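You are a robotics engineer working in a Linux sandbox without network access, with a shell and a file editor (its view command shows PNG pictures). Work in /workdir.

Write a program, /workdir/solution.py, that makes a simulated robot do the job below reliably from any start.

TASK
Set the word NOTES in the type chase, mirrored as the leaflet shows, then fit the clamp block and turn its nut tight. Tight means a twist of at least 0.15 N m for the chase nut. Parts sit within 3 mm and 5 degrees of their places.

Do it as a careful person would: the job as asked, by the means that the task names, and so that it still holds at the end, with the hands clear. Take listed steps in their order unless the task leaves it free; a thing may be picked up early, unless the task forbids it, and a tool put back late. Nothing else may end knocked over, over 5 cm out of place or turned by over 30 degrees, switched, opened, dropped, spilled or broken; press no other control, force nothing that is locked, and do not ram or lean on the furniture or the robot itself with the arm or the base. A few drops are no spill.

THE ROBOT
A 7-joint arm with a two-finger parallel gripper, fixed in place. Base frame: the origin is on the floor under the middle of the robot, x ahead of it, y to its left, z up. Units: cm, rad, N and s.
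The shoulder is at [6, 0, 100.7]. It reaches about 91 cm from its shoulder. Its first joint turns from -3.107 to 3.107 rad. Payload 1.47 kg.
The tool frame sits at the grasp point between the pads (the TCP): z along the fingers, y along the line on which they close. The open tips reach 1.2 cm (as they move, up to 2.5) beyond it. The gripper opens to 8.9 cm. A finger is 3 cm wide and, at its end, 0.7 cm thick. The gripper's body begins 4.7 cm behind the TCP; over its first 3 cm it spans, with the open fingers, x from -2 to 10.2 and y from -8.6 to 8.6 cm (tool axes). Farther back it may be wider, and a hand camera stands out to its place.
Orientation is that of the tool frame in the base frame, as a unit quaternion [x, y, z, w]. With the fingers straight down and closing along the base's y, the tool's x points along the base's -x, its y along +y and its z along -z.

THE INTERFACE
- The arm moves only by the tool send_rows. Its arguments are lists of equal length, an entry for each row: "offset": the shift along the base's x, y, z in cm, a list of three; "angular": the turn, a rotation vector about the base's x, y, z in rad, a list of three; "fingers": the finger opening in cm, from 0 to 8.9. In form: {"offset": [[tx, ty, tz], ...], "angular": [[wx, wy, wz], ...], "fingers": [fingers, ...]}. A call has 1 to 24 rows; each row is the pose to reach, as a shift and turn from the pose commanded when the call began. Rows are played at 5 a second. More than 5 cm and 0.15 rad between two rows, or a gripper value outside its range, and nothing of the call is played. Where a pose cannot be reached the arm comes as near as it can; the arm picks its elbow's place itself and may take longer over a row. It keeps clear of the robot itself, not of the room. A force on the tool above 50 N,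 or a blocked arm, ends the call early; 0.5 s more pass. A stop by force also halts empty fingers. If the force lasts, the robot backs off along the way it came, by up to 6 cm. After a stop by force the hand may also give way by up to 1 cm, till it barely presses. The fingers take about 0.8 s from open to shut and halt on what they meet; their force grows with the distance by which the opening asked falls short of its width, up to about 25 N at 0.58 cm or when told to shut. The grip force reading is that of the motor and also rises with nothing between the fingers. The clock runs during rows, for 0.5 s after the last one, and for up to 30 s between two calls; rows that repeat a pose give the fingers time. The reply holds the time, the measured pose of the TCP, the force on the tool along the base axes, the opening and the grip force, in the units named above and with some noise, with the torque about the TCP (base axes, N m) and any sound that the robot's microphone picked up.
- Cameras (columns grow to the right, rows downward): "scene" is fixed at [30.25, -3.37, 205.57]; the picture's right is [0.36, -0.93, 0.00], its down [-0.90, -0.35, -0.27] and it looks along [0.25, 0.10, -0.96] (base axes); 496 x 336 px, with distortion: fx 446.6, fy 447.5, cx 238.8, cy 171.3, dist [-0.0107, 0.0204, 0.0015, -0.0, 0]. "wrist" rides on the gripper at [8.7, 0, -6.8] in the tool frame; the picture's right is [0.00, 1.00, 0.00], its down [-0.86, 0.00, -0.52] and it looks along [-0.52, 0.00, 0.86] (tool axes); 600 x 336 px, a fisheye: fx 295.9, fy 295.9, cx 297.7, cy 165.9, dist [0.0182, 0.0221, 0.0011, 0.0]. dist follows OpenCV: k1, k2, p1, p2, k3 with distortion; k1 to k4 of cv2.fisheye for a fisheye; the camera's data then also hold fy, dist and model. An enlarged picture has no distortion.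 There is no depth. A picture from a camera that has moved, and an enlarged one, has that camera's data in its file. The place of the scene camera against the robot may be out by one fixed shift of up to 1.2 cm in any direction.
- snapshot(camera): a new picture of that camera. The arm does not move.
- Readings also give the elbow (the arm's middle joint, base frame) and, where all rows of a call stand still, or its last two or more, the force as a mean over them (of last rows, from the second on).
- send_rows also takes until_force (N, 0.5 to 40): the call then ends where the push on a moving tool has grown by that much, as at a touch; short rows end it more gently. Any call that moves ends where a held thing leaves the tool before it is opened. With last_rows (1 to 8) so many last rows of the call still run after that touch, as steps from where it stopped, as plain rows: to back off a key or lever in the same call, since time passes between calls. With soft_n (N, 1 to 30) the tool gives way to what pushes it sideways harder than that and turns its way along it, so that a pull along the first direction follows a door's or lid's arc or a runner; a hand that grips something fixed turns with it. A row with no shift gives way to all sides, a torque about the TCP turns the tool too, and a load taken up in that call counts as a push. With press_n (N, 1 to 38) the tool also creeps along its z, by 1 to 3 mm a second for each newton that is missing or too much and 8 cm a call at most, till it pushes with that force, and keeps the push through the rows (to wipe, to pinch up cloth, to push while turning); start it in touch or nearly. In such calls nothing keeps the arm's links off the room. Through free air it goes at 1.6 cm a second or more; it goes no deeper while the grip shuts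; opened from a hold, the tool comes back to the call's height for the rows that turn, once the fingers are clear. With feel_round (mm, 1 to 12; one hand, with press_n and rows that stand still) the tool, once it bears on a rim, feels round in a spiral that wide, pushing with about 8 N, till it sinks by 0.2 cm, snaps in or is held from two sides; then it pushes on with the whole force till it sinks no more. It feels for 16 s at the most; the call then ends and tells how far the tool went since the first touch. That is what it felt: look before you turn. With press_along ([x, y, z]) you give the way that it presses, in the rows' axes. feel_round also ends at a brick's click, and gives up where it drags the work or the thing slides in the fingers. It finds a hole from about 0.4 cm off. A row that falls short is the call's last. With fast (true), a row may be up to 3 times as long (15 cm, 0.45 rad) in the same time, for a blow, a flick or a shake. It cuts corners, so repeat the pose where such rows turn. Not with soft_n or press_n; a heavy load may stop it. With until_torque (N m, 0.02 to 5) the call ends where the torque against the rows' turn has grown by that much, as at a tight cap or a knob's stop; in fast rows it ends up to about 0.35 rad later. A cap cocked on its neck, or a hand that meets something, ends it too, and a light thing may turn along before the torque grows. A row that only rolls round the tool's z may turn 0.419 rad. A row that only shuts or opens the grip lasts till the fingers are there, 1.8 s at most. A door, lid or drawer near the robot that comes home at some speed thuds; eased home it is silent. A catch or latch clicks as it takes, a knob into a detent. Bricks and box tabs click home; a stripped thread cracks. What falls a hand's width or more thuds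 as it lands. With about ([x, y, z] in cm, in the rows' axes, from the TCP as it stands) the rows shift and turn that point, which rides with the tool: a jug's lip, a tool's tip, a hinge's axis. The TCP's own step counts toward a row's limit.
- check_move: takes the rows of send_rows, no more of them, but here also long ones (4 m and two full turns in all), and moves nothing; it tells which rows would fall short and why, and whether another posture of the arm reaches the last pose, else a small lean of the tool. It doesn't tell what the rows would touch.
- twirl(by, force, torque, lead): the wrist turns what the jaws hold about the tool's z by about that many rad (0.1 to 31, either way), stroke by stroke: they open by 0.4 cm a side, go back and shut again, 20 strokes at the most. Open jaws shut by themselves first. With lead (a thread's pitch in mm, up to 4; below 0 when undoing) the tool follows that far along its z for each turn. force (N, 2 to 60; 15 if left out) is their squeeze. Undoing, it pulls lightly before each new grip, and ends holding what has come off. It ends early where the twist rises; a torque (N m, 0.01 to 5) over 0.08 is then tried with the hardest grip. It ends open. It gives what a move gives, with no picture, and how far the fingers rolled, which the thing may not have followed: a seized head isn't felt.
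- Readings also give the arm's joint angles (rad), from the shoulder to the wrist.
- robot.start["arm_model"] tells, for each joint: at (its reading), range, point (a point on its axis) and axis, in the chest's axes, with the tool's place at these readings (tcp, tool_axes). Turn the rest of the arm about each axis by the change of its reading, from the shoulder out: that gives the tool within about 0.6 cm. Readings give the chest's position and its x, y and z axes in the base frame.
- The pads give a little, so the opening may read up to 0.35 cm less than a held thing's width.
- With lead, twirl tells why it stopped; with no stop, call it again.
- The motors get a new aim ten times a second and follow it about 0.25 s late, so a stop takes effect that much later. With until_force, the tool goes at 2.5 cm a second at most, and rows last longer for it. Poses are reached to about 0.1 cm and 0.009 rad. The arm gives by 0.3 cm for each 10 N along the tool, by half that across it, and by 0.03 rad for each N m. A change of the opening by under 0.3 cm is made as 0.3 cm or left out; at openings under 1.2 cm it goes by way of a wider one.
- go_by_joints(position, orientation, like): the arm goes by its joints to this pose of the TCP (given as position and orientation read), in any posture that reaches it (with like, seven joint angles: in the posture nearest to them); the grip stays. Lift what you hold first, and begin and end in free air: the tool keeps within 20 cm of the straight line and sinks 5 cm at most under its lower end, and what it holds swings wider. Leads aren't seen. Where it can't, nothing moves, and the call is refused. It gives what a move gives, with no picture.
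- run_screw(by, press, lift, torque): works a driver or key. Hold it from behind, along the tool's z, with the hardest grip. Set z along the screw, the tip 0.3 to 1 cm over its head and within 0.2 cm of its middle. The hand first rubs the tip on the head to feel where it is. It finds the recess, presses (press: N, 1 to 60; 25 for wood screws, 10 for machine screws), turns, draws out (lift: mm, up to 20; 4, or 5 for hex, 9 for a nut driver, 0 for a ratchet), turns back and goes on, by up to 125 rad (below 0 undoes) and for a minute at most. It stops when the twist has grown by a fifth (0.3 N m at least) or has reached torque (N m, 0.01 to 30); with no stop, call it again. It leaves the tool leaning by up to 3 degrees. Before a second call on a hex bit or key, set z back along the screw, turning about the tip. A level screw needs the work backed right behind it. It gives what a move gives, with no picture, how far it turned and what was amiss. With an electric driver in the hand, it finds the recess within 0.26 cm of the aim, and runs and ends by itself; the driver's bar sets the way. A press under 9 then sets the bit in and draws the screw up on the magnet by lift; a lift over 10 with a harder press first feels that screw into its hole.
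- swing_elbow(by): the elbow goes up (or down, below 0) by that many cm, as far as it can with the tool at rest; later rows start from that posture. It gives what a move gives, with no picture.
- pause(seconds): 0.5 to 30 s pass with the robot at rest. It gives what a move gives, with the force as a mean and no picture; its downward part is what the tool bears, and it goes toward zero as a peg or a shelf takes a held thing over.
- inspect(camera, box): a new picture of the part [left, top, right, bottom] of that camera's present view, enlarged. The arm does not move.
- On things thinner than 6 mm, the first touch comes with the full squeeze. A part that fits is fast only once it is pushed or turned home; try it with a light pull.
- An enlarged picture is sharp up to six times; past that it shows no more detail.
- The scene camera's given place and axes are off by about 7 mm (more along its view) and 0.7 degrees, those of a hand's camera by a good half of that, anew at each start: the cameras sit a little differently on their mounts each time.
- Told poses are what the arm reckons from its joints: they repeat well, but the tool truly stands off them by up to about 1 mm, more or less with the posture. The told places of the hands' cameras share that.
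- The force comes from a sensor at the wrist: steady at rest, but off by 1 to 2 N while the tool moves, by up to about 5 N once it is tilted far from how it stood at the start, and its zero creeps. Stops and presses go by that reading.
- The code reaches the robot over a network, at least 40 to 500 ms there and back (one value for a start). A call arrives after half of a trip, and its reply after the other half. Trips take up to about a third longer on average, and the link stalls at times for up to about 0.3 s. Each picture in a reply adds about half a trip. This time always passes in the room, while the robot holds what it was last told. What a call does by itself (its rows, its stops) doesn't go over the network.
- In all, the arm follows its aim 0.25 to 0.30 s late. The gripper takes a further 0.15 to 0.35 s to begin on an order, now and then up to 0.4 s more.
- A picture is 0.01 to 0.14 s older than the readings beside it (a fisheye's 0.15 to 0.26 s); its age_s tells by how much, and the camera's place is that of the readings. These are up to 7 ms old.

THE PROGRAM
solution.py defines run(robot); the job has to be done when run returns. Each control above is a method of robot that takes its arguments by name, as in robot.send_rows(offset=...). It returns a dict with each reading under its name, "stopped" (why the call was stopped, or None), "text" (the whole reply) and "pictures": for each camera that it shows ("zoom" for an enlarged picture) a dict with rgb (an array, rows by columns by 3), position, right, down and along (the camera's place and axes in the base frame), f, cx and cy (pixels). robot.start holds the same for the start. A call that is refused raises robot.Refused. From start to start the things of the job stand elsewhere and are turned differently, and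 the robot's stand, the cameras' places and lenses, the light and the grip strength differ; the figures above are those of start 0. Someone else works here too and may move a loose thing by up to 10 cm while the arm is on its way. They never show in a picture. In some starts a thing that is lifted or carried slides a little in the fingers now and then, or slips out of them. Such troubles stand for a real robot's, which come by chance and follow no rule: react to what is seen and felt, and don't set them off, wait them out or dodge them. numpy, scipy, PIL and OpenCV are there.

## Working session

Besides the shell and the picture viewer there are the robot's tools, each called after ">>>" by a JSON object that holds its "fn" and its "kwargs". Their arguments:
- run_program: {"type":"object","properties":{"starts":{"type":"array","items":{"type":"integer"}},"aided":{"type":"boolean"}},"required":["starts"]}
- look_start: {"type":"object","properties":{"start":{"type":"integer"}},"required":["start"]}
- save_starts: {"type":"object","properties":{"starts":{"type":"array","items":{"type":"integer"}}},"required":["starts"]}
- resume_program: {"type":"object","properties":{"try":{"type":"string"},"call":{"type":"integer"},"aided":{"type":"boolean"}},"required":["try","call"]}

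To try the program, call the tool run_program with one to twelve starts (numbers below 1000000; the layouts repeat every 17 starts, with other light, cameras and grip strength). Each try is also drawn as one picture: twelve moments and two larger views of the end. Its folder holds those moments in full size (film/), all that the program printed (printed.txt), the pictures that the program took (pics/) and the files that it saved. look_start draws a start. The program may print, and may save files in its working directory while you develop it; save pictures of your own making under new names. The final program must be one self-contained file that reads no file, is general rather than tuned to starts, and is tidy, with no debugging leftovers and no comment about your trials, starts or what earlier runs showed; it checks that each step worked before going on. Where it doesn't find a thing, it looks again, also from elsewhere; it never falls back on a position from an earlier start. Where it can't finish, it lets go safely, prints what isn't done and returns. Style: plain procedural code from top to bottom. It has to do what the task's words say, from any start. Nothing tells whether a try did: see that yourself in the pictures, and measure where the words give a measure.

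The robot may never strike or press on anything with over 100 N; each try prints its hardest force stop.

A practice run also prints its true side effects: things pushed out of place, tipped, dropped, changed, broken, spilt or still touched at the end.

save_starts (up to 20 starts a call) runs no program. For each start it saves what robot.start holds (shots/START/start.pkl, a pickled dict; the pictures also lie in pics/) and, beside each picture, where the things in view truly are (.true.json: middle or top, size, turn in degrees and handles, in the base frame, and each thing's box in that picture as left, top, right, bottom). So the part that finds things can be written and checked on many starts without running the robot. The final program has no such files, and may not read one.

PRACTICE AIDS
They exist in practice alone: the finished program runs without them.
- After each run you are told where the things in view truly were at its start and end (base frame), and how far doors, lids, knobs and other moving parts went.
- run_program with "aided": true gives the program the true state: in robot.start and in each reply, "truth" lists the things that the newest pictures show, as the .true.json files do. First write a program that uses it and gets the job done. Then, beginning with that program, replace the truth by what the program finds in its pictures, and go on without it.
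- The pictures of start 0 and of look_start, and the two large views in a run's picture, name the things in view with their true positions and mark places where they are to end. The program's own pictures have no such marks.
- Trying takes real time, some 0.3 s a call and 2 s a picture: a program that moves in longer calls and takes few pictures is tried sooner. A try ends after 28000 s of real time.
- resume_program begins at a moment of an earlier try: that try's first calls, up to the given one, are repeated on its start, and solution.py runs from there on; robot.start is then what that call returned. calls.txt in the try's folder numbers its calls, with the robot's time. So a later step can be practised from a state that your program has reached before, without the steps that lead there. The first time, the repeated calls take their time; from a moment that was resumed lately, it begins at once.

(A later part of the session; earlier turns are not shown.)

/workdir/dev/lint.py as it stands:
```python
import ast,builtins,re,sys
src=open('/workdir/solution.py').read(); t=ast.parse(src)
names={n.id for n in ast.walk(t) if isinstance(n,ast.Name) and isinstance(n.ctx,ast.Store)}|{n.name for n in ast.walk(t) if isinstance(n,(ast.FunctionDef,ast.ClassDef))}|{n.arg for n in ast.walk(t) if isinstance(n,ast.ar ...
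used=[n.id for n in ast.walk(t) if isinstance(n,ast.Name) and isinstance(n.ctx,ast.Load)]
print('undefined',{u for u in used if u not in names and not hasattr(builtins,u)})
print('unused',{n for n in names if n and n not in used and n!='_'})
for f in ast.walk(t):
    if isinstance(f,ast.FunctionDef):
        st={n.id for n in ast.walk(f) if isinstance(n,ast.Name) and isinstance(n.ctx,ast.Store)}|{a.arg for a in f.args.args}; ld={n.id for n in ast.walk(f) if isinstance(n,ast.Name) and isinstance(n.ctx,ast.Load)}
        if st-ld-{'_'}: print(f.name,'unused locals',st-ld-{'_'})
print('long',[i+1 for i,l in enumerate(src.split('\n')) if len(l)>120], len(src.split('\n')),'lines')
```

>>> {"fn": "run_program", "kwargs": {"starts": [136,137,138,139,140,141,142,143,144]}}

```text
start 136: the program ran to its end; ended at 544 s after 276 calls; force stops 0; side effects: none; picture: runs/048_start136/film.png
truly, at the start (base frame, cm): letter s type middle [73.6, 22.7, 75.7], turned -77.0 degrees; letter e type middle [64.5, 33.5, 75.7], turned -77.0 degrees; letter t type middle [71.4, 32.5, 75.7], turned -77.0 degrees; letter o type middle [66.6, 23.7, 75.7], turned -77.0 degrees; letter n type middle [67.7, 18.9, 75.7], turned -77.0 degrees; clamp block middle [75.7, -20.6, 75.5], turned 28.0 degrees; chase nut middle [68.0, -15.9, 74.7], turned 85.0 degrees; type chase middle [65.8, -2.0, 75.8], turned -90.0 degrees
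truly, at the end (base frame, cm): letter s type middle [65.8, 4.9, 77.6], turned -90.0 degrees; letter e type middle [65.8, 3.5, 77.6], turned -90.0 degrees; letter t type middle [65.8, 2.1, 77.6], turned -90.0 degrees; letter o type middle [65.8, 0.4, 77.6], turned -90.0 degrees; letter n type middle [65.8, -1.4, 77.6], turned -90.0 degrees; clamp block middle [65.7, -5.4, 76.5], turned -90.0 degrees; chase nut middle [65.7, -7.0, 76.5], turned 72.0 degrees; type chase middle [65.8, -2.0, 75.8], turned -90.0 degrees; leaflet middle [93.2, 0.1, 87.3], turned -91.0 degrees; type tray middle [69.3, 26.9, 74.5], turned -77.0 degrees; letter h type middle [72.5, 27.6, 75.7], turned -77.0 degrees; letter m type middle [65.5, 28.6, 75.7], turned -77.0 degrees
NOTES is set and clamped; the nut took 0.33 N m.

start 137: the program ran to its end; ended at 823 s after 361 calls; force stops 0; side effects: none; picture: runs/048_start137/film.png
truly, at the start (base frame, cm): letter s type middle [70.1, 22.4, 75.7], turned -101.0 degrees; letter e type middle [65.9, 35.9, 75.7], turned -101.0 degrees; letter t type middle [72.0, 32.2, 75.7], turned -101.0 degrees; letter o type middle [64.0, 26.1, 75.7], turned -101.0 degrees; letter n type middle [63.1, 21.2, 75.7], turned -101.0 degrees; clamp block middle [73.8, -6.0, 75.5], turned -44.0 degrees; chase nut middle [64.2, -13.2, 74.7], turned -137.0 degrees; letter m type middle [65.0, 31.0, 75.7], turned -101.0 degrees; type tray middle [67.8, 27.9, 74.5], turned -101.0 degrees; type chase middle [65.8, 3.0, 75.8], turned -90.0 degrees; letter h type middle [71.0, 27.3, 75.7], turned -101.0 degrees
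truly, at the end (base frame, cm): letter s type middle [65.8, 9.9, 77.6], turned -90.0 degrees; letter e type middle [65.8, 8.6, 77.6], turned -90.0 degrees; letter t type middle [65.8, 7.1, 77.6], turned -90.0 degrees; letter o type middle [65.8, 5.4, 77.6], turned -90.0 degrees; letter n type middle [65.8, 3.6, 77.6], turned -90.0 degrees; clamp block middle [65.8, -0.3, 76.5], turned -90.0 degrees; chase nut middle [65.8, -1.9, 76.5], turned -149.0 degrees; type chase middle [65.8, 3.0, 75.8], turned -90.0 degrees; leaflet middle [91.9, -4.7, 87.3], turned -89.0 degrees; letter h type middle [71.0, 27.3, 75.7], turned -101.0 degrees; type tray middle [67.8, 27.9, 74.5], turned -101.0 degrees; letter m type middle [65.0, 31.0, 75.7], turned -101.0 degrees
The type S is not where it was seen.
The clamp block has slipped out of the fingers.
The clamp block has slipped out of the fingers.
NOTES is set and clamped; the nut took 0.27 N m.

start 138: the program ran to its end; ended at 679 s after 318 calls; force stops 0; side effects: none; picture: runs/048_start138/film.png
truly, at the start (base frame, cm): letter s type middle [50.2, 19.0, 75.7], turned -60.0 degrees; letter e type middle [38.3, 26.6, 75.7], turned -60.0 degrees; letter t type middle [45.3, 27.7, 75.7], turned -60.0 degrees; letter o type middle [43.3, 17.9, 75.7], turned -60.0 degrees; letter n type middle [45.7, 13.6, 75.7], turned -60.0 degrees; clamp block middle [46.0, -21.1, 75.5], turned -24.0 degrees; chase nut middle [59.8, -9.8, 74.7], turned 74.0 degrees; letter m type middle [40.8, 22.2, 75.7], turned -60.0 degrees; letter h type middle [47.8, 23.3, 75.7], turned -60.0 degrees; type tray middle [44.9, 21.7, 74.5], turned -60.0 degrees; type chase middle [50.8, -2.0, 75.8], turned -90.0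 degrees
truly, at the end (base frame, cm): letter s type middle [50.8, 4.8, 77.6], turned -90.0 degrees; letter e type middle [50.8, 3.5, 77.6], turned -90.0 degrees; letter t type middle [50.8, 2.0, 77.6], turned -90.0 degrees; letter o type middle [50.8, 0.3, 77.6], turned -90.0 degrees; letter n type middle [50.8, -1.4, 77.6], turned -90.0 degrees; clamp block middle [50.7, -5.4, 76.5], turned -90.0 degrees; chase nut middle [50.8, -7.0, 76.5], turned 59.0 degrees; type chase middle [50.8, -2.0, 75.8], turned -90.0 degrees; leaflet middle [76.8, -0.7, 87.3], turned -89.0 degrees; type tray middle [44.9, 21.7, 74.5], turned -60.0 degrees; letter h type middle [47.8, 23.3, 75.7], turned -60.0 degrees
NOTES is set and clamped; the nut took 0.26 N m.

start 139: the program ran to its end; ended at 633 s after 282 calls; force stops 0; side effects: none; picture: runs/048_start139/film.png
truly, at the start (base frame, cm): letter s type middle [63.2, 24.8, 75.7], turned -104.0 degrees; letter e type middle [59.9, 38.6, 75.7], turned -104.0 degrees; letter t type middle [65.7, 34.5, 75.7], turned -104.0 degrees; letter o type middle [57.4, 28.9, 75.7], turned -104.0 degrees; letter n type middle [56.2, 24.0, 75.7], turned -104.0 degrees; clamp block middle [64.2, -8.8, 75.5], turned -149.0 degrees; chase nut middle [78.4, 11.7, 74.7], turned 31.0 degrees
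truly, at the end (base frame, cm): letter s type middle [70.8, 14.8, 77.6], turned -90.0 degrees; letter e type middle [70.8, 13.5, 77.6], turned -90.0 degrees; letter t type middle [70.8, 12.0, 77.6], turned -90.0 degrees; letter o type middle [70.7, 10.3, 77.6], turned -90.0 degrees; letter n type middle [70.7, 8.6, 77.6], turned -90.0 degrees; clamp block middle [70.8, 4.6, 76.5], turned -90.0 degrees; chase nut middle [70.7, 3.0, 76.5], turned 11.0 degrees; type chase middle [70.8, 8.0, 75.8], turned -90.0 degrees; leaflet middle [95.6, 5.7, 87.3], turned -91.0 degrees; letter h type middle [64.4, 29.7, 75.7], turned -104.0 degrees; type tray middle [61.2, 30.5, 74.5], turned -104.0 degrees; letter m type middle [58.7, 33.7, 75.7], turned -104.0 degrees
NOTES is set and clamped; the nut took 0.24 N m.

start 140: the program ran to its end; ended at 584 s after 299 calls; force stops 0; side effects: none; picture: runs/048_start140/film.png
truly, at the start (base frame, cm): letter s type middle [76.5, 10.1, 75.7], turned -74.0 degrees; letter e type middle [66.7, 20.3, 75.7], turned -74.0 degrees; letter t type middle [73.7, 19.7, 75.7], turned -74.0 degrees; letter o type middle [69.5, 10.7, 75.7], turned -74.0 degrees; letter n type middle [70.8, 5.9, 75.7], turned -74.0 degrees; clamp block middle [56.0, 3.5, 75.5], turned -122.0 degrees; chase nut middle [58.0, -13.3, 74.7], turned 170.0 degrees; letter m type middle [68.1, 15.5, 75.7], turned -74.0 degrees; type tray middle [71.9, 14.0, 74.5], turned -74.0 degrees; letter h type middle [75.1, 14.9, 75.7], turned -74.0 degrees
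truly, at the end (base frame, cm): letter s type middle [70.8, -5.1, 77.6], turned -90.0 degrees; letter e type middle [70.8, -6.4, 77.6], turned -90.0 degrees; letter t type middle [70.8, -7.9, 77.6], turned -90.0 degrees; letter o type middle [70.8, -9.6, 77.6], turned -90.0 degrees; letter n type middle [70.8, -11.4, 77.6], turned -90.0 degrees; clamp block middle [70.8, -15.4, 76.5], turned -90.0 degrees; chase nut middle [70.8, -16.9, 76.5], turned 158.0 degrees; type chase middle [70.8, -12.0, 75.8], turned -90.0 degrees; leaflet middle [87.5, -22.7, 87.3], turned -92.0 degrees; type tray middle [71.9, 14.0, 74.5], turned -74.0 degrees; letter h type middle [75.1, 14.9, 75.7], turned -74.0 degrees; letter m type middle [68.1, 15.5, 75.7], turned -74.0 degrees
NOTES is set and clamped; the nut took 0.22 N m.

start 141: the program ran to its end; ended at 637 s after 272 calls; force stops 0; side effects: none; picture: runs/048_start141/film.png
truly, at the start (base frame, cm): letter s type middle [59.3, 17.0, 75.7], turned -59.0 degrees; letter e type middle [47.2, 24.3, 75.7], turned -59.0 degrees; letter t type middle [54.2, 25.5, 75.7], turned -59.0 degrees; letter o type middle [52.4, 15.7, 75.7], turned -59.0 degrees; letter n type middle [54.9, 11.4, 75.7], turned -59.0 degrees; clamp block middle [62.1, -28.2, 75.5], turned -139.0 degrees; chase nut middle [49.9, -10.0, 74.7], turned 16.0 degrees; type chase middle [60.8, -7.0, 75.8], turned -90.0 degrees; letter m type middle [49.8, 20.0, 75.7], turned -59.0 degrees; type tray middle [53.9, 19.5, 74.5], turned -59.0 degrees; letter h type middle [56.7, 21.2, 75.7], turned -59.0 degrees
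truly, at the end (base frame, cm): letter s type middle [60.8, -0.1, 77.6], turned -90.0 degrees; letter e type middle [60.8, -1.5, 77.6], turned -90.0 degrees; letter t type middle [60.8, -2.9, 77.6], turned -90.0 degrees; letter o type middle [60.7, -4.6, 77.6], turned -90.0 degrees; letter n type middle [60.8, -6.4, 77.6], turned -90.0 degrees; clamp block middle [60.8, -10.4, 76.5], turned -90.0 degrees; chase nut middle [60.7, -12.0, 76.5], turned 14.0 degrees; type chase middle [60.8, -7.0, 75.8], turned -90.0 degrees; leaflet middle [83.2, -0.9, 87.3], turned -76.0 degrees; type tray middle [53.9, 19.5, 74.5], turned -59.0 degrees; letter h type middle [56.7, 21.2, 75.7], turned -59.0 degrees; letter m type middle [49.8, 20.0, 75.7], turned -59.0 degrees
NOTES is set and clamped; the nut took 0.29 N m.

start 142: the program ran to its end; ended at 620 s after 306 calls; force stops 0; side effects: none; picture: runs/048_start142/film.png
truly, at the start (base frame, cm): letter s type middle [62.7, 16.3, 75.7], turned -87.0 degrees; letter e type middle [55.3, 28.4, 75.7], turned -87.0 degrees; letter t type middle [62.1, 26.3, 75.7], turned -87.0 degrees; letter o type middle [55.9, 18.4, 75.7], turned -87.0 degrees; letter n type middle [56.2, 13.4, 75.7], turned -87.0 degrees; clamp block middle [70.1, -2.9, 75.5], turned -124.0 degrees; chase nut middle [45.1, -10.3, 74.7], turned -43.0 degrees; letter m type middle [55.6, 23.4, 75.7], turned -87.0 degrees; type chase middle [60.8, -2.0, 75.8], turned -90.0 degrees; type tray middle [59.1, 21.1, 74.5], turned -87.0 degrees; letter h type middle [62.4, 21.3, 75.7], turned -87.0 degrees
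truly, at the end (base frame, cm): letter s type middle [60.8, 4.9, 77.6], turned -91.0 degrees; letter e type middle [60.7, 3.5, 77.6], turned -91.0 degrees; letter t type middle [60.7, 2.1, 77.6], turned -91.0 degrees; letter o type middle [60.7, 0.4, 77.6], turned -91.0 degrees; letter n type middle [60.7, -1.4, 77.6], turned -91.0 degrees; clamp block middle [60.6, -5.4, 76.5], turned -92.0 degrees; chase nut middle [60.6, -7.0, 76.5], turned -52.0 degrees; type chase middle [60.7, -2.0, 75.8], turned -91.0 degrees; leaflet middle [86.0, -3.3, 87.3], turned -89.0 degrees; letter h type middle [62.4, 21.3, 75.7], turned -87.0 degrees; type tray middle [59.1, 21.1, 74.5], turned -87.0 degrees; letter m type middle [55.6, 23.4, 75.7], turned -87.0 degrees
NOTES is set and clamped; the nut took 0.27 N m.

start 143: the program ran to its end; ended at 573 s after 263 calls; force stops 0; side effects: none; picture: runs/048_start143/film.png
truly, at the start (base frame, cm): letter s type middle [54.4, 12.0, 75.7], turned -94.0 degrees; letter e type middle [48.6, 24.9, 75.7], turned -94.0 degrees; letter t type middle [55.1, 22.0, 75.7], turned -94.0 degrees; letter o type middle [48.0, 14.9, 75.7], turned -94.0 degrees; letter n type middle [47.6, 9.9, 75.7], turned -94.0 degrees; clamp block middle [57.3, -34.2, 75.5], turned 90.0 degrees; chase nut middle [71.4, -4.8, 74.7], turned -156.0 degrees; type chase middle [60.8, -7.0, 75.8], turned -90.0 degrees
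truly, at the end (base frame, cm): letter s type middle [60.8, -0.1, 77.6], turned -90.0 degrees; letter e type middle [60.8, -1.4, 77.6], turned -90.0 degrees; letter t type middle [60.8, -2.9, 77.6], turned -90.0 degrees; letter o type middle [60.8, -4.6, 77.6], turned -90.0 degrees; letter n type middle [60.7, -6.4, 77.6], turned -90.0 degrees; clamp block middle [60.7, -10.4, 76.5], turned -89.0 degrees; chase nut middle [60.8, -11.9, 76.5], turned -166.0 degrees; type chase middle [60.8, -7.0, 75.8], turned -90.0 degrees; leaflet middle [86.0, -3.7, 87.3], turned -91.0 degrees; letter h type middle [54.7, 17.0, 75.7], turned -94.0 degrees; type tray middle [51.4, 17.2, 74.5], turned -94.0 degrees; letter m type middle [48.3, 19.9, 75.7], turned -94.0 degrees
NOTES is set and clamped; the nut took 0.26 N m.

start 144: the program ran to its end; ended at 831 s after 353 calls; force stops 0; side effects: none; picture: runs/048_start144/film.png
truly, at the start (base frame, cm): letter s type middle [76.1, 12.4, 75.7], turned -96.0 degrees; letter e type middle [70.8, 25.5, 75.7], turned -96.0 degrees; letter t type middle [77.1, 22.4, 75.7], turned -96.0 degrees; letter o type middle [69.8, 15.6, 75.7], turned -96.0 degrees; letter n type middle [69.3, 10.6, 75.7], turned -96.0 degrees; clamp block middle [72.2, -30.9, 75.5], turned -46.0 degrees; chase nut middle [54.2, -14.4, 74.7], turned -84.0 degrees
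truly, at the end (base frame, cm): letter s type middle [70.8, -0.1, 77.6], turned -91.0 degrees; letter e type middle [70.8, -1.4, 77.6], turned -91.0 degrees; letter t type middle [70.7, -2.9, 77.6], turned -91.0 degrees; letter o type middle [70.8, -4.6, 77.6], turned -91.0 degrees; letter n type middle [70.7, -6.4, 77.6], turned -91.0 degrees; clamp block middle [70.6, -10.4, 76.5], turned -90.0 degrees; chase nut middle [70.7, -11.9, 76.5], turned -93.0 degrees; type chase middle [70.7, -7.0, 75.8], turned -91.0 degrees; leaflet middle [96.5, -3.7, 87.3], turned -93.0 degrees; letter h type middle [76.6, 17.4, 75.7], turned -96.0 degrees; type tray middle [73.3, 17.7, 74.5], turned -96.0 degrees; letter m type middle [70.3, 20.5, 75.7], turned -96.0 degrees
The type T has slipped out of the fingers.
The type T has slipped out of the fingers.
NOTES is set and clamped; the nut took 0.22 N m.
```

View /workdir/runs/048_start138/film.png

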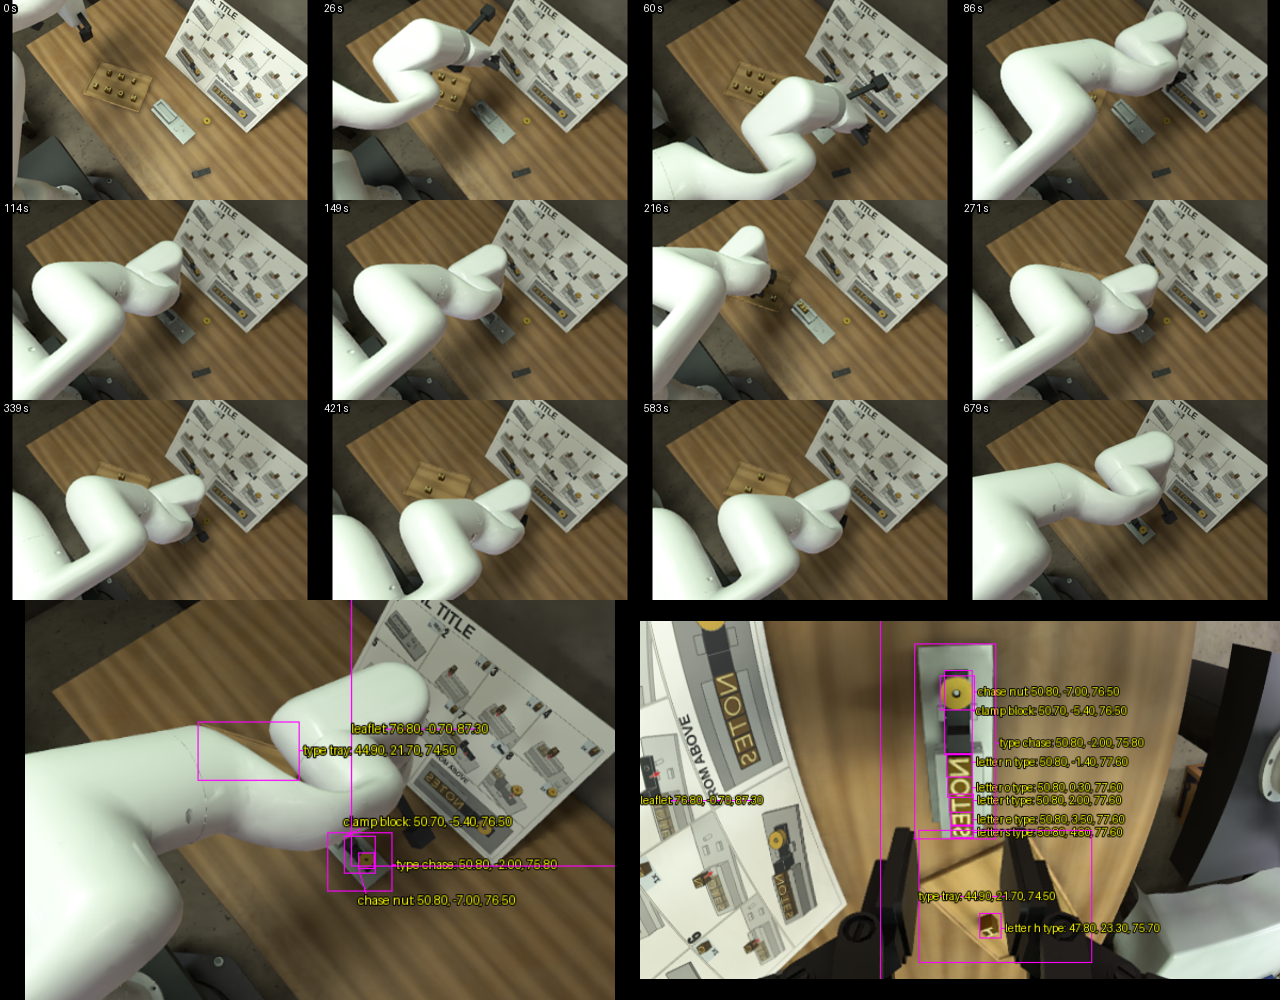

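>>> {"fn": "run_program", "kwargs": {"starts": [145,146,147,148,149,150,151,152]}}

```text
start 145: the program ran to its end; ended at 643 s after 269 calls; force stops 0; side effects: none; picture: runs/049_start145/film.png
truly, at the start (base frame, cm): letter s type middle [59.1, 23.3, 75.7], turned -80.0 degrees; letter e type middle [50.5, 34.6, 75.7], turned -80.0 degrees; letter t type middle [57.4, 33.2, 75.7], turned -80.0 degrees; letter o type middle [52.2, 24.7, 75.7], turned -80.0 degrees; letter n type middle [53.0, 19.8, 75.7], turned -80.0 degrees; clamp block middle [53.3, -2.2, 75.5], turned -124.0 degrees; chase nut middle [63.6, -24.0, 74.7], turned 102.0 degrees; type chase middle [65.8, 3.0, 75.8], turned -90.0 degrees
truly, at the end (base frame, cm): letter s type middle [65.8, 9.9, 77.6], turned -91.0 degrees; letter e type middle [65.8, 8.6, 77.6], turned -91.0 degrees; letter t type middle [65.7, 7.1, 77.6], turned -91.0 degrees; letter o type middle [65.7, 5.4, 77.6], turned -90.0 degrees; letter n type middle [65.8, 3.6, 77.6], turned -90.0 degrees; clamp block middle [65.7, -0.4, 76.5], turned -90.0 degrees; chase nut middle [65.7, -1.9, 76.5], turned 93.0 degrees; type chase middle [65.7, 3.0, 75.8], turned -91.0 degrees; leaflet middle [91.2, -6.9, 87.3], turned -94.0 degrees; letter h type middle [58.2, 28.3, 75.7], turned -80.0 degrees; type tray middle [55.0, 27.7, 74.5], turned -80.0 degrees; letter m type middle [51.3, 29.6, 75.7], turned -80.0 degrees
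NOTES is set and clamped; the nut took 0.28 N m.

start 146: the program ran to its end; ended at 628 s after 305 calls; force stops 0; side effects: none; picture: runs/049_start146/film.png
truly, at the start (base frame, cm): letter s type middle [65.0, 27.3, 75.7], turned -78.0 degrees; letter e type middle [56.0, 38.2, 75.7], turned -78.0 degrees; letter t type middle [62.9, 37.1, 75.7], turned -78.0 degrees; letter o type middle [58.0, 28.4, 75.7], turned -78.0 degrees; letter n type middle [59.0, 23.5, 75.7], turned -78.0 degrees; clamp block middle [57.0, -9.3, 75.5], turned 67.0 degrees; chase nut middle [69.2, -12.3, 74.7], turned 168.0 degrees; letter m type middle [57.0, 33.3, 75.7], turned -78.0 degrees; type tray middle [60.7, 31.5, 74.5], turned -78.0 degrees
truly, at the end (base frame, cm): letter s type middle [65.8, 9.9, 77.6], turned -90.0 degrees; letter e type middle [65.8, 8.5, 77.6], turned -90.0 degrees; letter t type middle [65.8, 7.1, 77.6], turned -90.0 degrees; letter o type middle [65.8, 5.4, 77.6], turned -90.0 degrees; letter n type middle [65.8, 3.6, 77.6], turned -90.0 degrees; clamp block middle [65.8, -0.4, 76.5], turned -90.0 degrees; chase nut middle [65.8, -2.0, 76.5], turned 147.0 degrees; type chase middle [65.8, 3.0, 75.8], turned -90.0 degrees; leaflet middle [85.2, -4.0, 87.3], turned -88.0 degrees; letter h type middle [63.9, 32.2, 75.7], turned -78.0 degrees; type tray middle [60.7, 31.5, 74.5], turned -78.0 degrees; letter m type middle [57.0, 33.3, 75.7], turned -78.0 degrees
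The fingers did not get the type O.
NOTES is set and clamped; the nut took 0.23 N m.

start 147: the program ran to its end; ended at 665 s after 333 calls; force stops 0; side effects: none; picture: runs/049_start147/film.png
truly, at the start (base frame, cm): letter s type middle [35.9, 55.1, 75.7], turned -53.0 degrees; letter e type middle [23.1, 61.1, 75.7], turned -53.0 degrees; letter t type middle [29.9, 63.1, 75.7], turned -53.0 degrees; letter o type middle [29.1, 53.1, 75.7], turned -53.0 degrees; letter n type middle [32.1, 49.1, 75.7], turned -53.0 degrees; clamp block middle [58.4, 21.8, 75.5], turned -146.0 degrees; chase nut middle [79.4, 38.8, 74.7], turned -118.0 degrees; letter m type middle [26.1, 57.1, 75.7], turned -53.0 degrees; type tray middle [30.3, 57.1, 74.5], turned -53.0 degrees
truly, at the end (base frame, cm): letter s type middle [46.6, 46.4, 77.6], turned -45.0 degrees; letter e type middle [47.6, 45.5, 77.6], turned -45.0 degrees; letter t type middle [48.6, 44.4, 77.6], turned -45.0 degrees; letter o type middle [49.8, 43.2, 77.6], turned -45.0 degrees; letter n type middle [51.1, 42.0, 77.6], turned -45.0 degrees; clamp block middle [53.8, 39.1, 76.5], turned -45.0 degrees; chase nut middle [55.0, 38.0, 76.5], turned -76.0 degrees; type chase middle [51.5, 41.6, 75.8], turned -45.0 degrees; leaflet middle [64.8, 61.5, 87.3], turned -48.0 degrees; letter h type middle [32.9, 59.1, 75.7], turned -53.0 degrees; type tray middle [30.3, 57.1, 74.5], turned -53.0 degrees; letter m type middle [26.1, 57.1, 75.7], turned -53.0 degrees
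The type T has slipped out of the fingers.
NOTES is set and clamped; the nut took 0.24 N m.

start 148: the program ran to its end; ended at 588 s after 293 calls; force stops 0; side effects: none; picture: runs/049_start148/film.png
truly, at the start (base frame, cm): letter s type middle [51.4, 23.6, 75.7], turned -95.0 degrees; letter e type middle [45.9, 36.6, 75.7], turned -95.0 degrees; letter t type middle [52.3, 33.6, 75.7], turned -95.0 degrees; letter o type middle [45.1, 26.7, 75.7], turned -95.0 degrees; letter n type middle [44.6, 21.7, 75.7], turned -95.0 degrees; clamp block middle [51.3, 4.7, 75.5], turned -56.0 degrees; chase nut middle [62.4, -17.5, 74.7], turned 110.0 degrees; letter m type middle [45.5, 31.6, 75.7], turned -95.0 degrees; letter h type middle [51.9, 28.6, 75.7], turned -95.0 degrees; type tray middle [48.6, 28.9, 74.5], turned -95.0 degrees; type chase middle [60.8, 3.0, 75.8], turned -90.0 degrees; leaflet middle [81.4, 8.9, 87.3], turned -74.0 degrees
truly, at the end (base frame, cm): letter s type middle [60.8, 9.9, 77.6], turned -90.0 degrees; letter e type middle [60.8, 8.5, 77.6], turned -90.0 degrees; letter t type middle [60.8, 7.1, 77.6], turned -90.0 degrees; letter o type middle [60.7, 5.4, 77.6], turned -90.0 degrees; letter n type middle [60.8, 3.6, 77.6], turned -90.0 degrees; clamp block middle [60.8, -0.4, 76.5], turned -90.0 degrees; chase nut middle [60.8, -2.0, 76.5], turned 102.0 degrees; type chase middle [60.8, 3.0, 75.8], turned -90.0 degrees; leaflet middle [81.4, 8.9, 87.3], turned -74.0 degrees; type tray middle [48.6, 28.9, 74.5], turned -95.0 degrees; letter m type middle [45.5, 31.6, 75.7], turned -95.0 degrees
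The type O is not where it was seen.
NOTES is set and clamped; the nut took 0.30 N m.

start 149: the program ran to its end; ended at 610 s after 306 calls; force stops 0; side effects: none; picture: runs/049_start149/film.png
truly, at the start (base frame, cm): letter s type middle [61.2, 20.0, 75.7], turned -101.0 degrees; letter e type middle [57.1, 33.5, 75.7], turned -101.0 degrees; letter t type middle [63.1, 29.8, 75.7], turned -101.0 degrees; letter o type middle [55.2, 23.7, 75.7], turned -101.0 degrees; letter n type middle [54.3, 18.8, 75.7], turned -101.0 degrees; clamp block middle [47.4, 2.4, 75.5], turned 0.0 degrees; chase nut middle [67.8, 2.2, 74.7], turned -165.0 degrees; type chase middle [60.8, -2.0, 75.8], turned -90.0 degrees; letter m type middle [56.2, 28.6, 75.7], turned -101.0 degrees; type tray middle [58.9, 25.5, 74.5], turned -101.0 degrees; letter h type middle [62.2, 24.9, 75.7], turned -101.0 degrees; leaflet middle [82.5, -2.8, 87.3], turned -92.0 degrees
truly, at the end (base frame, cm): letter s type middle [60.8, 4.9, 77.6], turned -90.0 degrees; letter e type middle [60.8, 3.6, 77.6], turned -90.0 degrees; letter t type middle [60.8, 2.1, 77.6], turned -90.0 degrees; letter o type middle [60.8, 0.4, 77.6], turned -90.0 degrees; letter n type middle [60.8, -1.4, 77.6], turned -90.0 degrees; clamp block middle [60.8, -5.4, 76.5], turned -91.0 degrees; chase nut middle [60.8, -6.9, 76.5], turned -173.0 degrees; type chase middle [60.8, -2.0, 75.8], turned -90.0 degrees; leaflet middle [82.5, -2.8, 87.3], turned -92.0 degrees; letter h type middle [62.2, 24.9, 75.7], turned -101.0 degrees; type tray middle [58.9, 25.5, 74.5], turned -101.0 degrees; letter m type middle [56.2, 28.6, 75.7], turned -101.0 degrees
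NOTES is set and clamped; the nut took 0.34 N m.

start 150: the program ran to its end; ended at 681 s after 323 calls; force stops 0; side effects: none; picture: runs/049_start150/film.png
truly, at the start (base frame, cm): letter s type middle [57.1, 29.2, 75.7], turned -112.0 degrees; letter e type middle [55.7, 43.3, 75.7], turned -112.0 degrees; letter t type middle [60.9, 38.4, 75.7], turned -112.0 degrees; letter o type middle [51.9, 34.0, 75.7], turned -112.0 degrees; letter n type middle [50.0, 29.4, 75.7], turned -112.0 degrees; clamp block middle [39.5, 9.4, 75.5], turned -68.0 degrees; chase nut middle [64.9, -3.5, 74.7], turned -137.0 degrees; type chase middle [55.8, 8.0, 75.8], turned -90.0 degrees
truly, at the end (base frame, cm): letter s type middle [55.8, 14.9, 77.6], turned -90.0 degrees; letter e type middle [55.8, 13.6, 77.6], turned -90.0 degrees; letter t type middle [55.8, 12.1, 77.6], turned -90.0 degrees; letter o type middle [55.8, 10.4, 77.6], turned -90.0 degrees; letter n type middle [55.8, 8.6, 77.6], turned -90.0 degrees; clamp block middle [55.8, 4.7, 76.5], turned -89.0 degrees; chase nut middle [55.8, 3.1, 76.5], turned -150.0 degrees; type chase middle [55.8, 8.0, 75.8], turned -90.0 degrees; leaflet middle [80.2, 1.6, 87.3], turned -88.0 degrees; letter h type middle [59.0, 33.8, 75.7], turned -112.0 degrees; type tray middle [55.9, 35.1, 74.5], turned -112.0 degrees; letter m type middle [53.8, 38.6, 75.7], turned -112.0 degrees
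NOTES is set and clamped; the nut took 0.29 N m.

start 151: the program ran to its end; ended at 745 s after 358 calls; force stops 0; side effects: none; picture: runs/049_start151/film.png
truly, at the start (base frame, cm): letter s type middle [64.8, 12.6, 75.7], turned -106.0 degrees; letter e type middle [61.8, 26.4, 75.7], turned -106.0 degrees; letter t type middle [67.5, 22.2, 75.7], turned -106.0 degrees; letter o type middle [59.1, 16.8, 75.7], turned -106.0 degrees; letter n type middle [57.7, 12.0, 75.7], turned -106.0 degrees; clamp block middle [64.3, -29.4, 75.5], turned 94.0 degrees; chase nut middle [58.5, -24.0, 74.7], turned 76.0 degrees
truly, at the end (base frame, cm): letter s type middle [60.8, -0.2, 77.6], turned -90.0 degrees; letter e type middle [60.8, -1.5, 77.6], turned -90.0 degrees; letter t type middle [60.8, -3.0, 77.6], turned -90.0 degrees; letter o type middle [60.7, -4.7, 77.6], turned -90.0 degrees; letter n type middle [60.7, -6.4, 77.6], turned -90.0 degrees; clamp block middle [60.7, -10.4, 76.5], turned -90.0 degrees; chase nut middle [60.7, -12.0, 76.5], turned 13.0 degrees; type chase middle [60.7, -7.0, 75.8], turned -90.0 degrees; leaflet middle [87.8, -5.9, 87.3], turned -91.0 degrees; letter h type middle [66.1, 17.4, 75.7], turned -106.0 degrees; type tray middle [62.9, 18.3, 74.5], turned -106.0 degrees; letter m type middle [60.4, 21.6, 75.7], turned -106.0 degrees
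The nut has slipped out of the fingers.
NOTES is set and clamped; the nut took 0.28 N m.

start 152: the program ran to its end; ended at 705 s after 323 calls; force stops 0; side effects: none; picture: runs/049_start152/film.png
truly, at the start (base frame, cm): letter s type middle [65.2, 14.6, 75.7], turned -98.0 degrees; letter e type middle [60.4, 27.9, 75.7], turned -98.0 degrees; letter t type middle [66.6, 24.5, 75.7], turned -98.0 degrees; letter o type middle [59.0, 18.0, 75.7], turned -98.0 degrees; letter n type middle [58.3, 13.0, 75.7], turned -98.0 degrees; clamp block middle [66.9, -22.9, 75.5], turned -59.0 degrees; chase nut middle [57.0, -0.7, 74.7], turned -86.0 degrees; letter m type middle [59.7, 22.9, 75.7], turned -98.0 degrees; type tray middle [62.6, 20.0, 74.5], turned -98.0 degrees; letter h type middle [65.9, 19.5, 75.7], turned -98.0 degrees
truly, at the end (base frame, cm): letter s type middle [65.8, -0.1, 77.6], turned -90.0 degrees; letter e type middle [65.8, -1.5, 77.6], turned -90.0 degrees; letter t type middle [65.7, -2.9, 77.6], turned -90.0 degrees; letter o type middle [65.7, -4.6, 77.6], turned -90.0 degrees; letter n type middle [65.8, -6.4, 77.6], turned -90.0 degrees; clamp block middle [65.7, -10.4, 76.5], turned -90.0 degrees; chase nut middle [65.7, -12.0, 76.5], turned -101.0 degrees; type chase middle [65.7, -7.0, 75.8], turned -90.0 degrees; leaflet middle [84.7, -0.4, 87.3], turned -91.0 degrees; letter h type middle [65.9, 19.5, 75.7], turned -98.0 degrees; type tray middle [62.6, 20.0, 74.5], turned -98.0 degrees; letter m type middle [59.7, 22.9, 75.7], turned -98.0 degrees
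The type E has slipped out of the fingers.
NOTES is set and clamped; the nut took 0.34 N m.
```

```bash
cd /workdir && md5sum solution.py dev/candidate_048.py runs/048_start136/solution.py runs/049_start152/solution.py && python3 dev/lint.py && for d in runs/048_* runs/049_*; do echo "$(basename $d): $(tr '\n' ' ' < $d/printed.txt)"; done; grep -n -i "start [0-9]\|trial\|debug\|earlier run\|TODO" solution.py
```

```text
b86b10941170aa5ba6f606de5cfab58c  solution.py
b86b10941170aa5ba6f606de5cfab58c  dev/candidate_048.py
b86b10941170aa5ba6f606de5cfab58c  runs/048_start136/solution.py
b86b10941170aa5ba6f606de5cfab58c  runs/049_start152/solution.py
undefined set()
unused {'run', 'tangent'}
long [] 1694 lines
048_start136: NOTES is set and clamped; the nut took 0.33 N m. 
048_start137: The type S is not where it was seen. The clamp block has slipped out of the fingers. The clamp block has slipped out of the fingers. NOTES is set and clamped; the nut took 0.27 N m. 
048_start138: NOTES is set and clamped; the nut took 0.26 N m. 
048_start139: NOTES is set and clamped; the nut took 0.24 N m. 
048_start140: NOTES is set and clamped; the nut took 0.22 N m. 
048_start141: NOTES is set and clamped; the nut took 0.29 N m. 
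048_start142: NOTES is set and clamped; the nut took 0.27 N m. 
048_start143: NOTES is set and clamped; the nut took 0.26 N m. 
048_start144: The type T has slipped out of the fingers. The type T has slipped out of the fingers. NOTES is set and clamped; the nut took 0.22 N m. 
049_start145: NOTES is set and clamped; the nut took 0.28 N m. 
049_start146: The fingers did not get the type O. NOTES is set and clamped; the nut took 0.23 N m. 
049_start147: The type T has slipped out of the fingers. NOTES is set and clamped; the nut took 0.24 N m. 
049_start148: The type O is not where it was seen. NOTES is set and clamped; the nut took 0.30 N m. 
049_start149: NOTES is set and clamped; the nut took 0.34 N m. 
049_start150: NOTES is set and clamped; the nut took 0.29 N m. 
049_start151: The nut has slipped out of the fingers. NOTES is set and clamped; the nut took 0.28 N m. 
049_start152: The type E has slipped out of the fingers. NOTES is set and clamped; the nut took 0.34 N m. 
```

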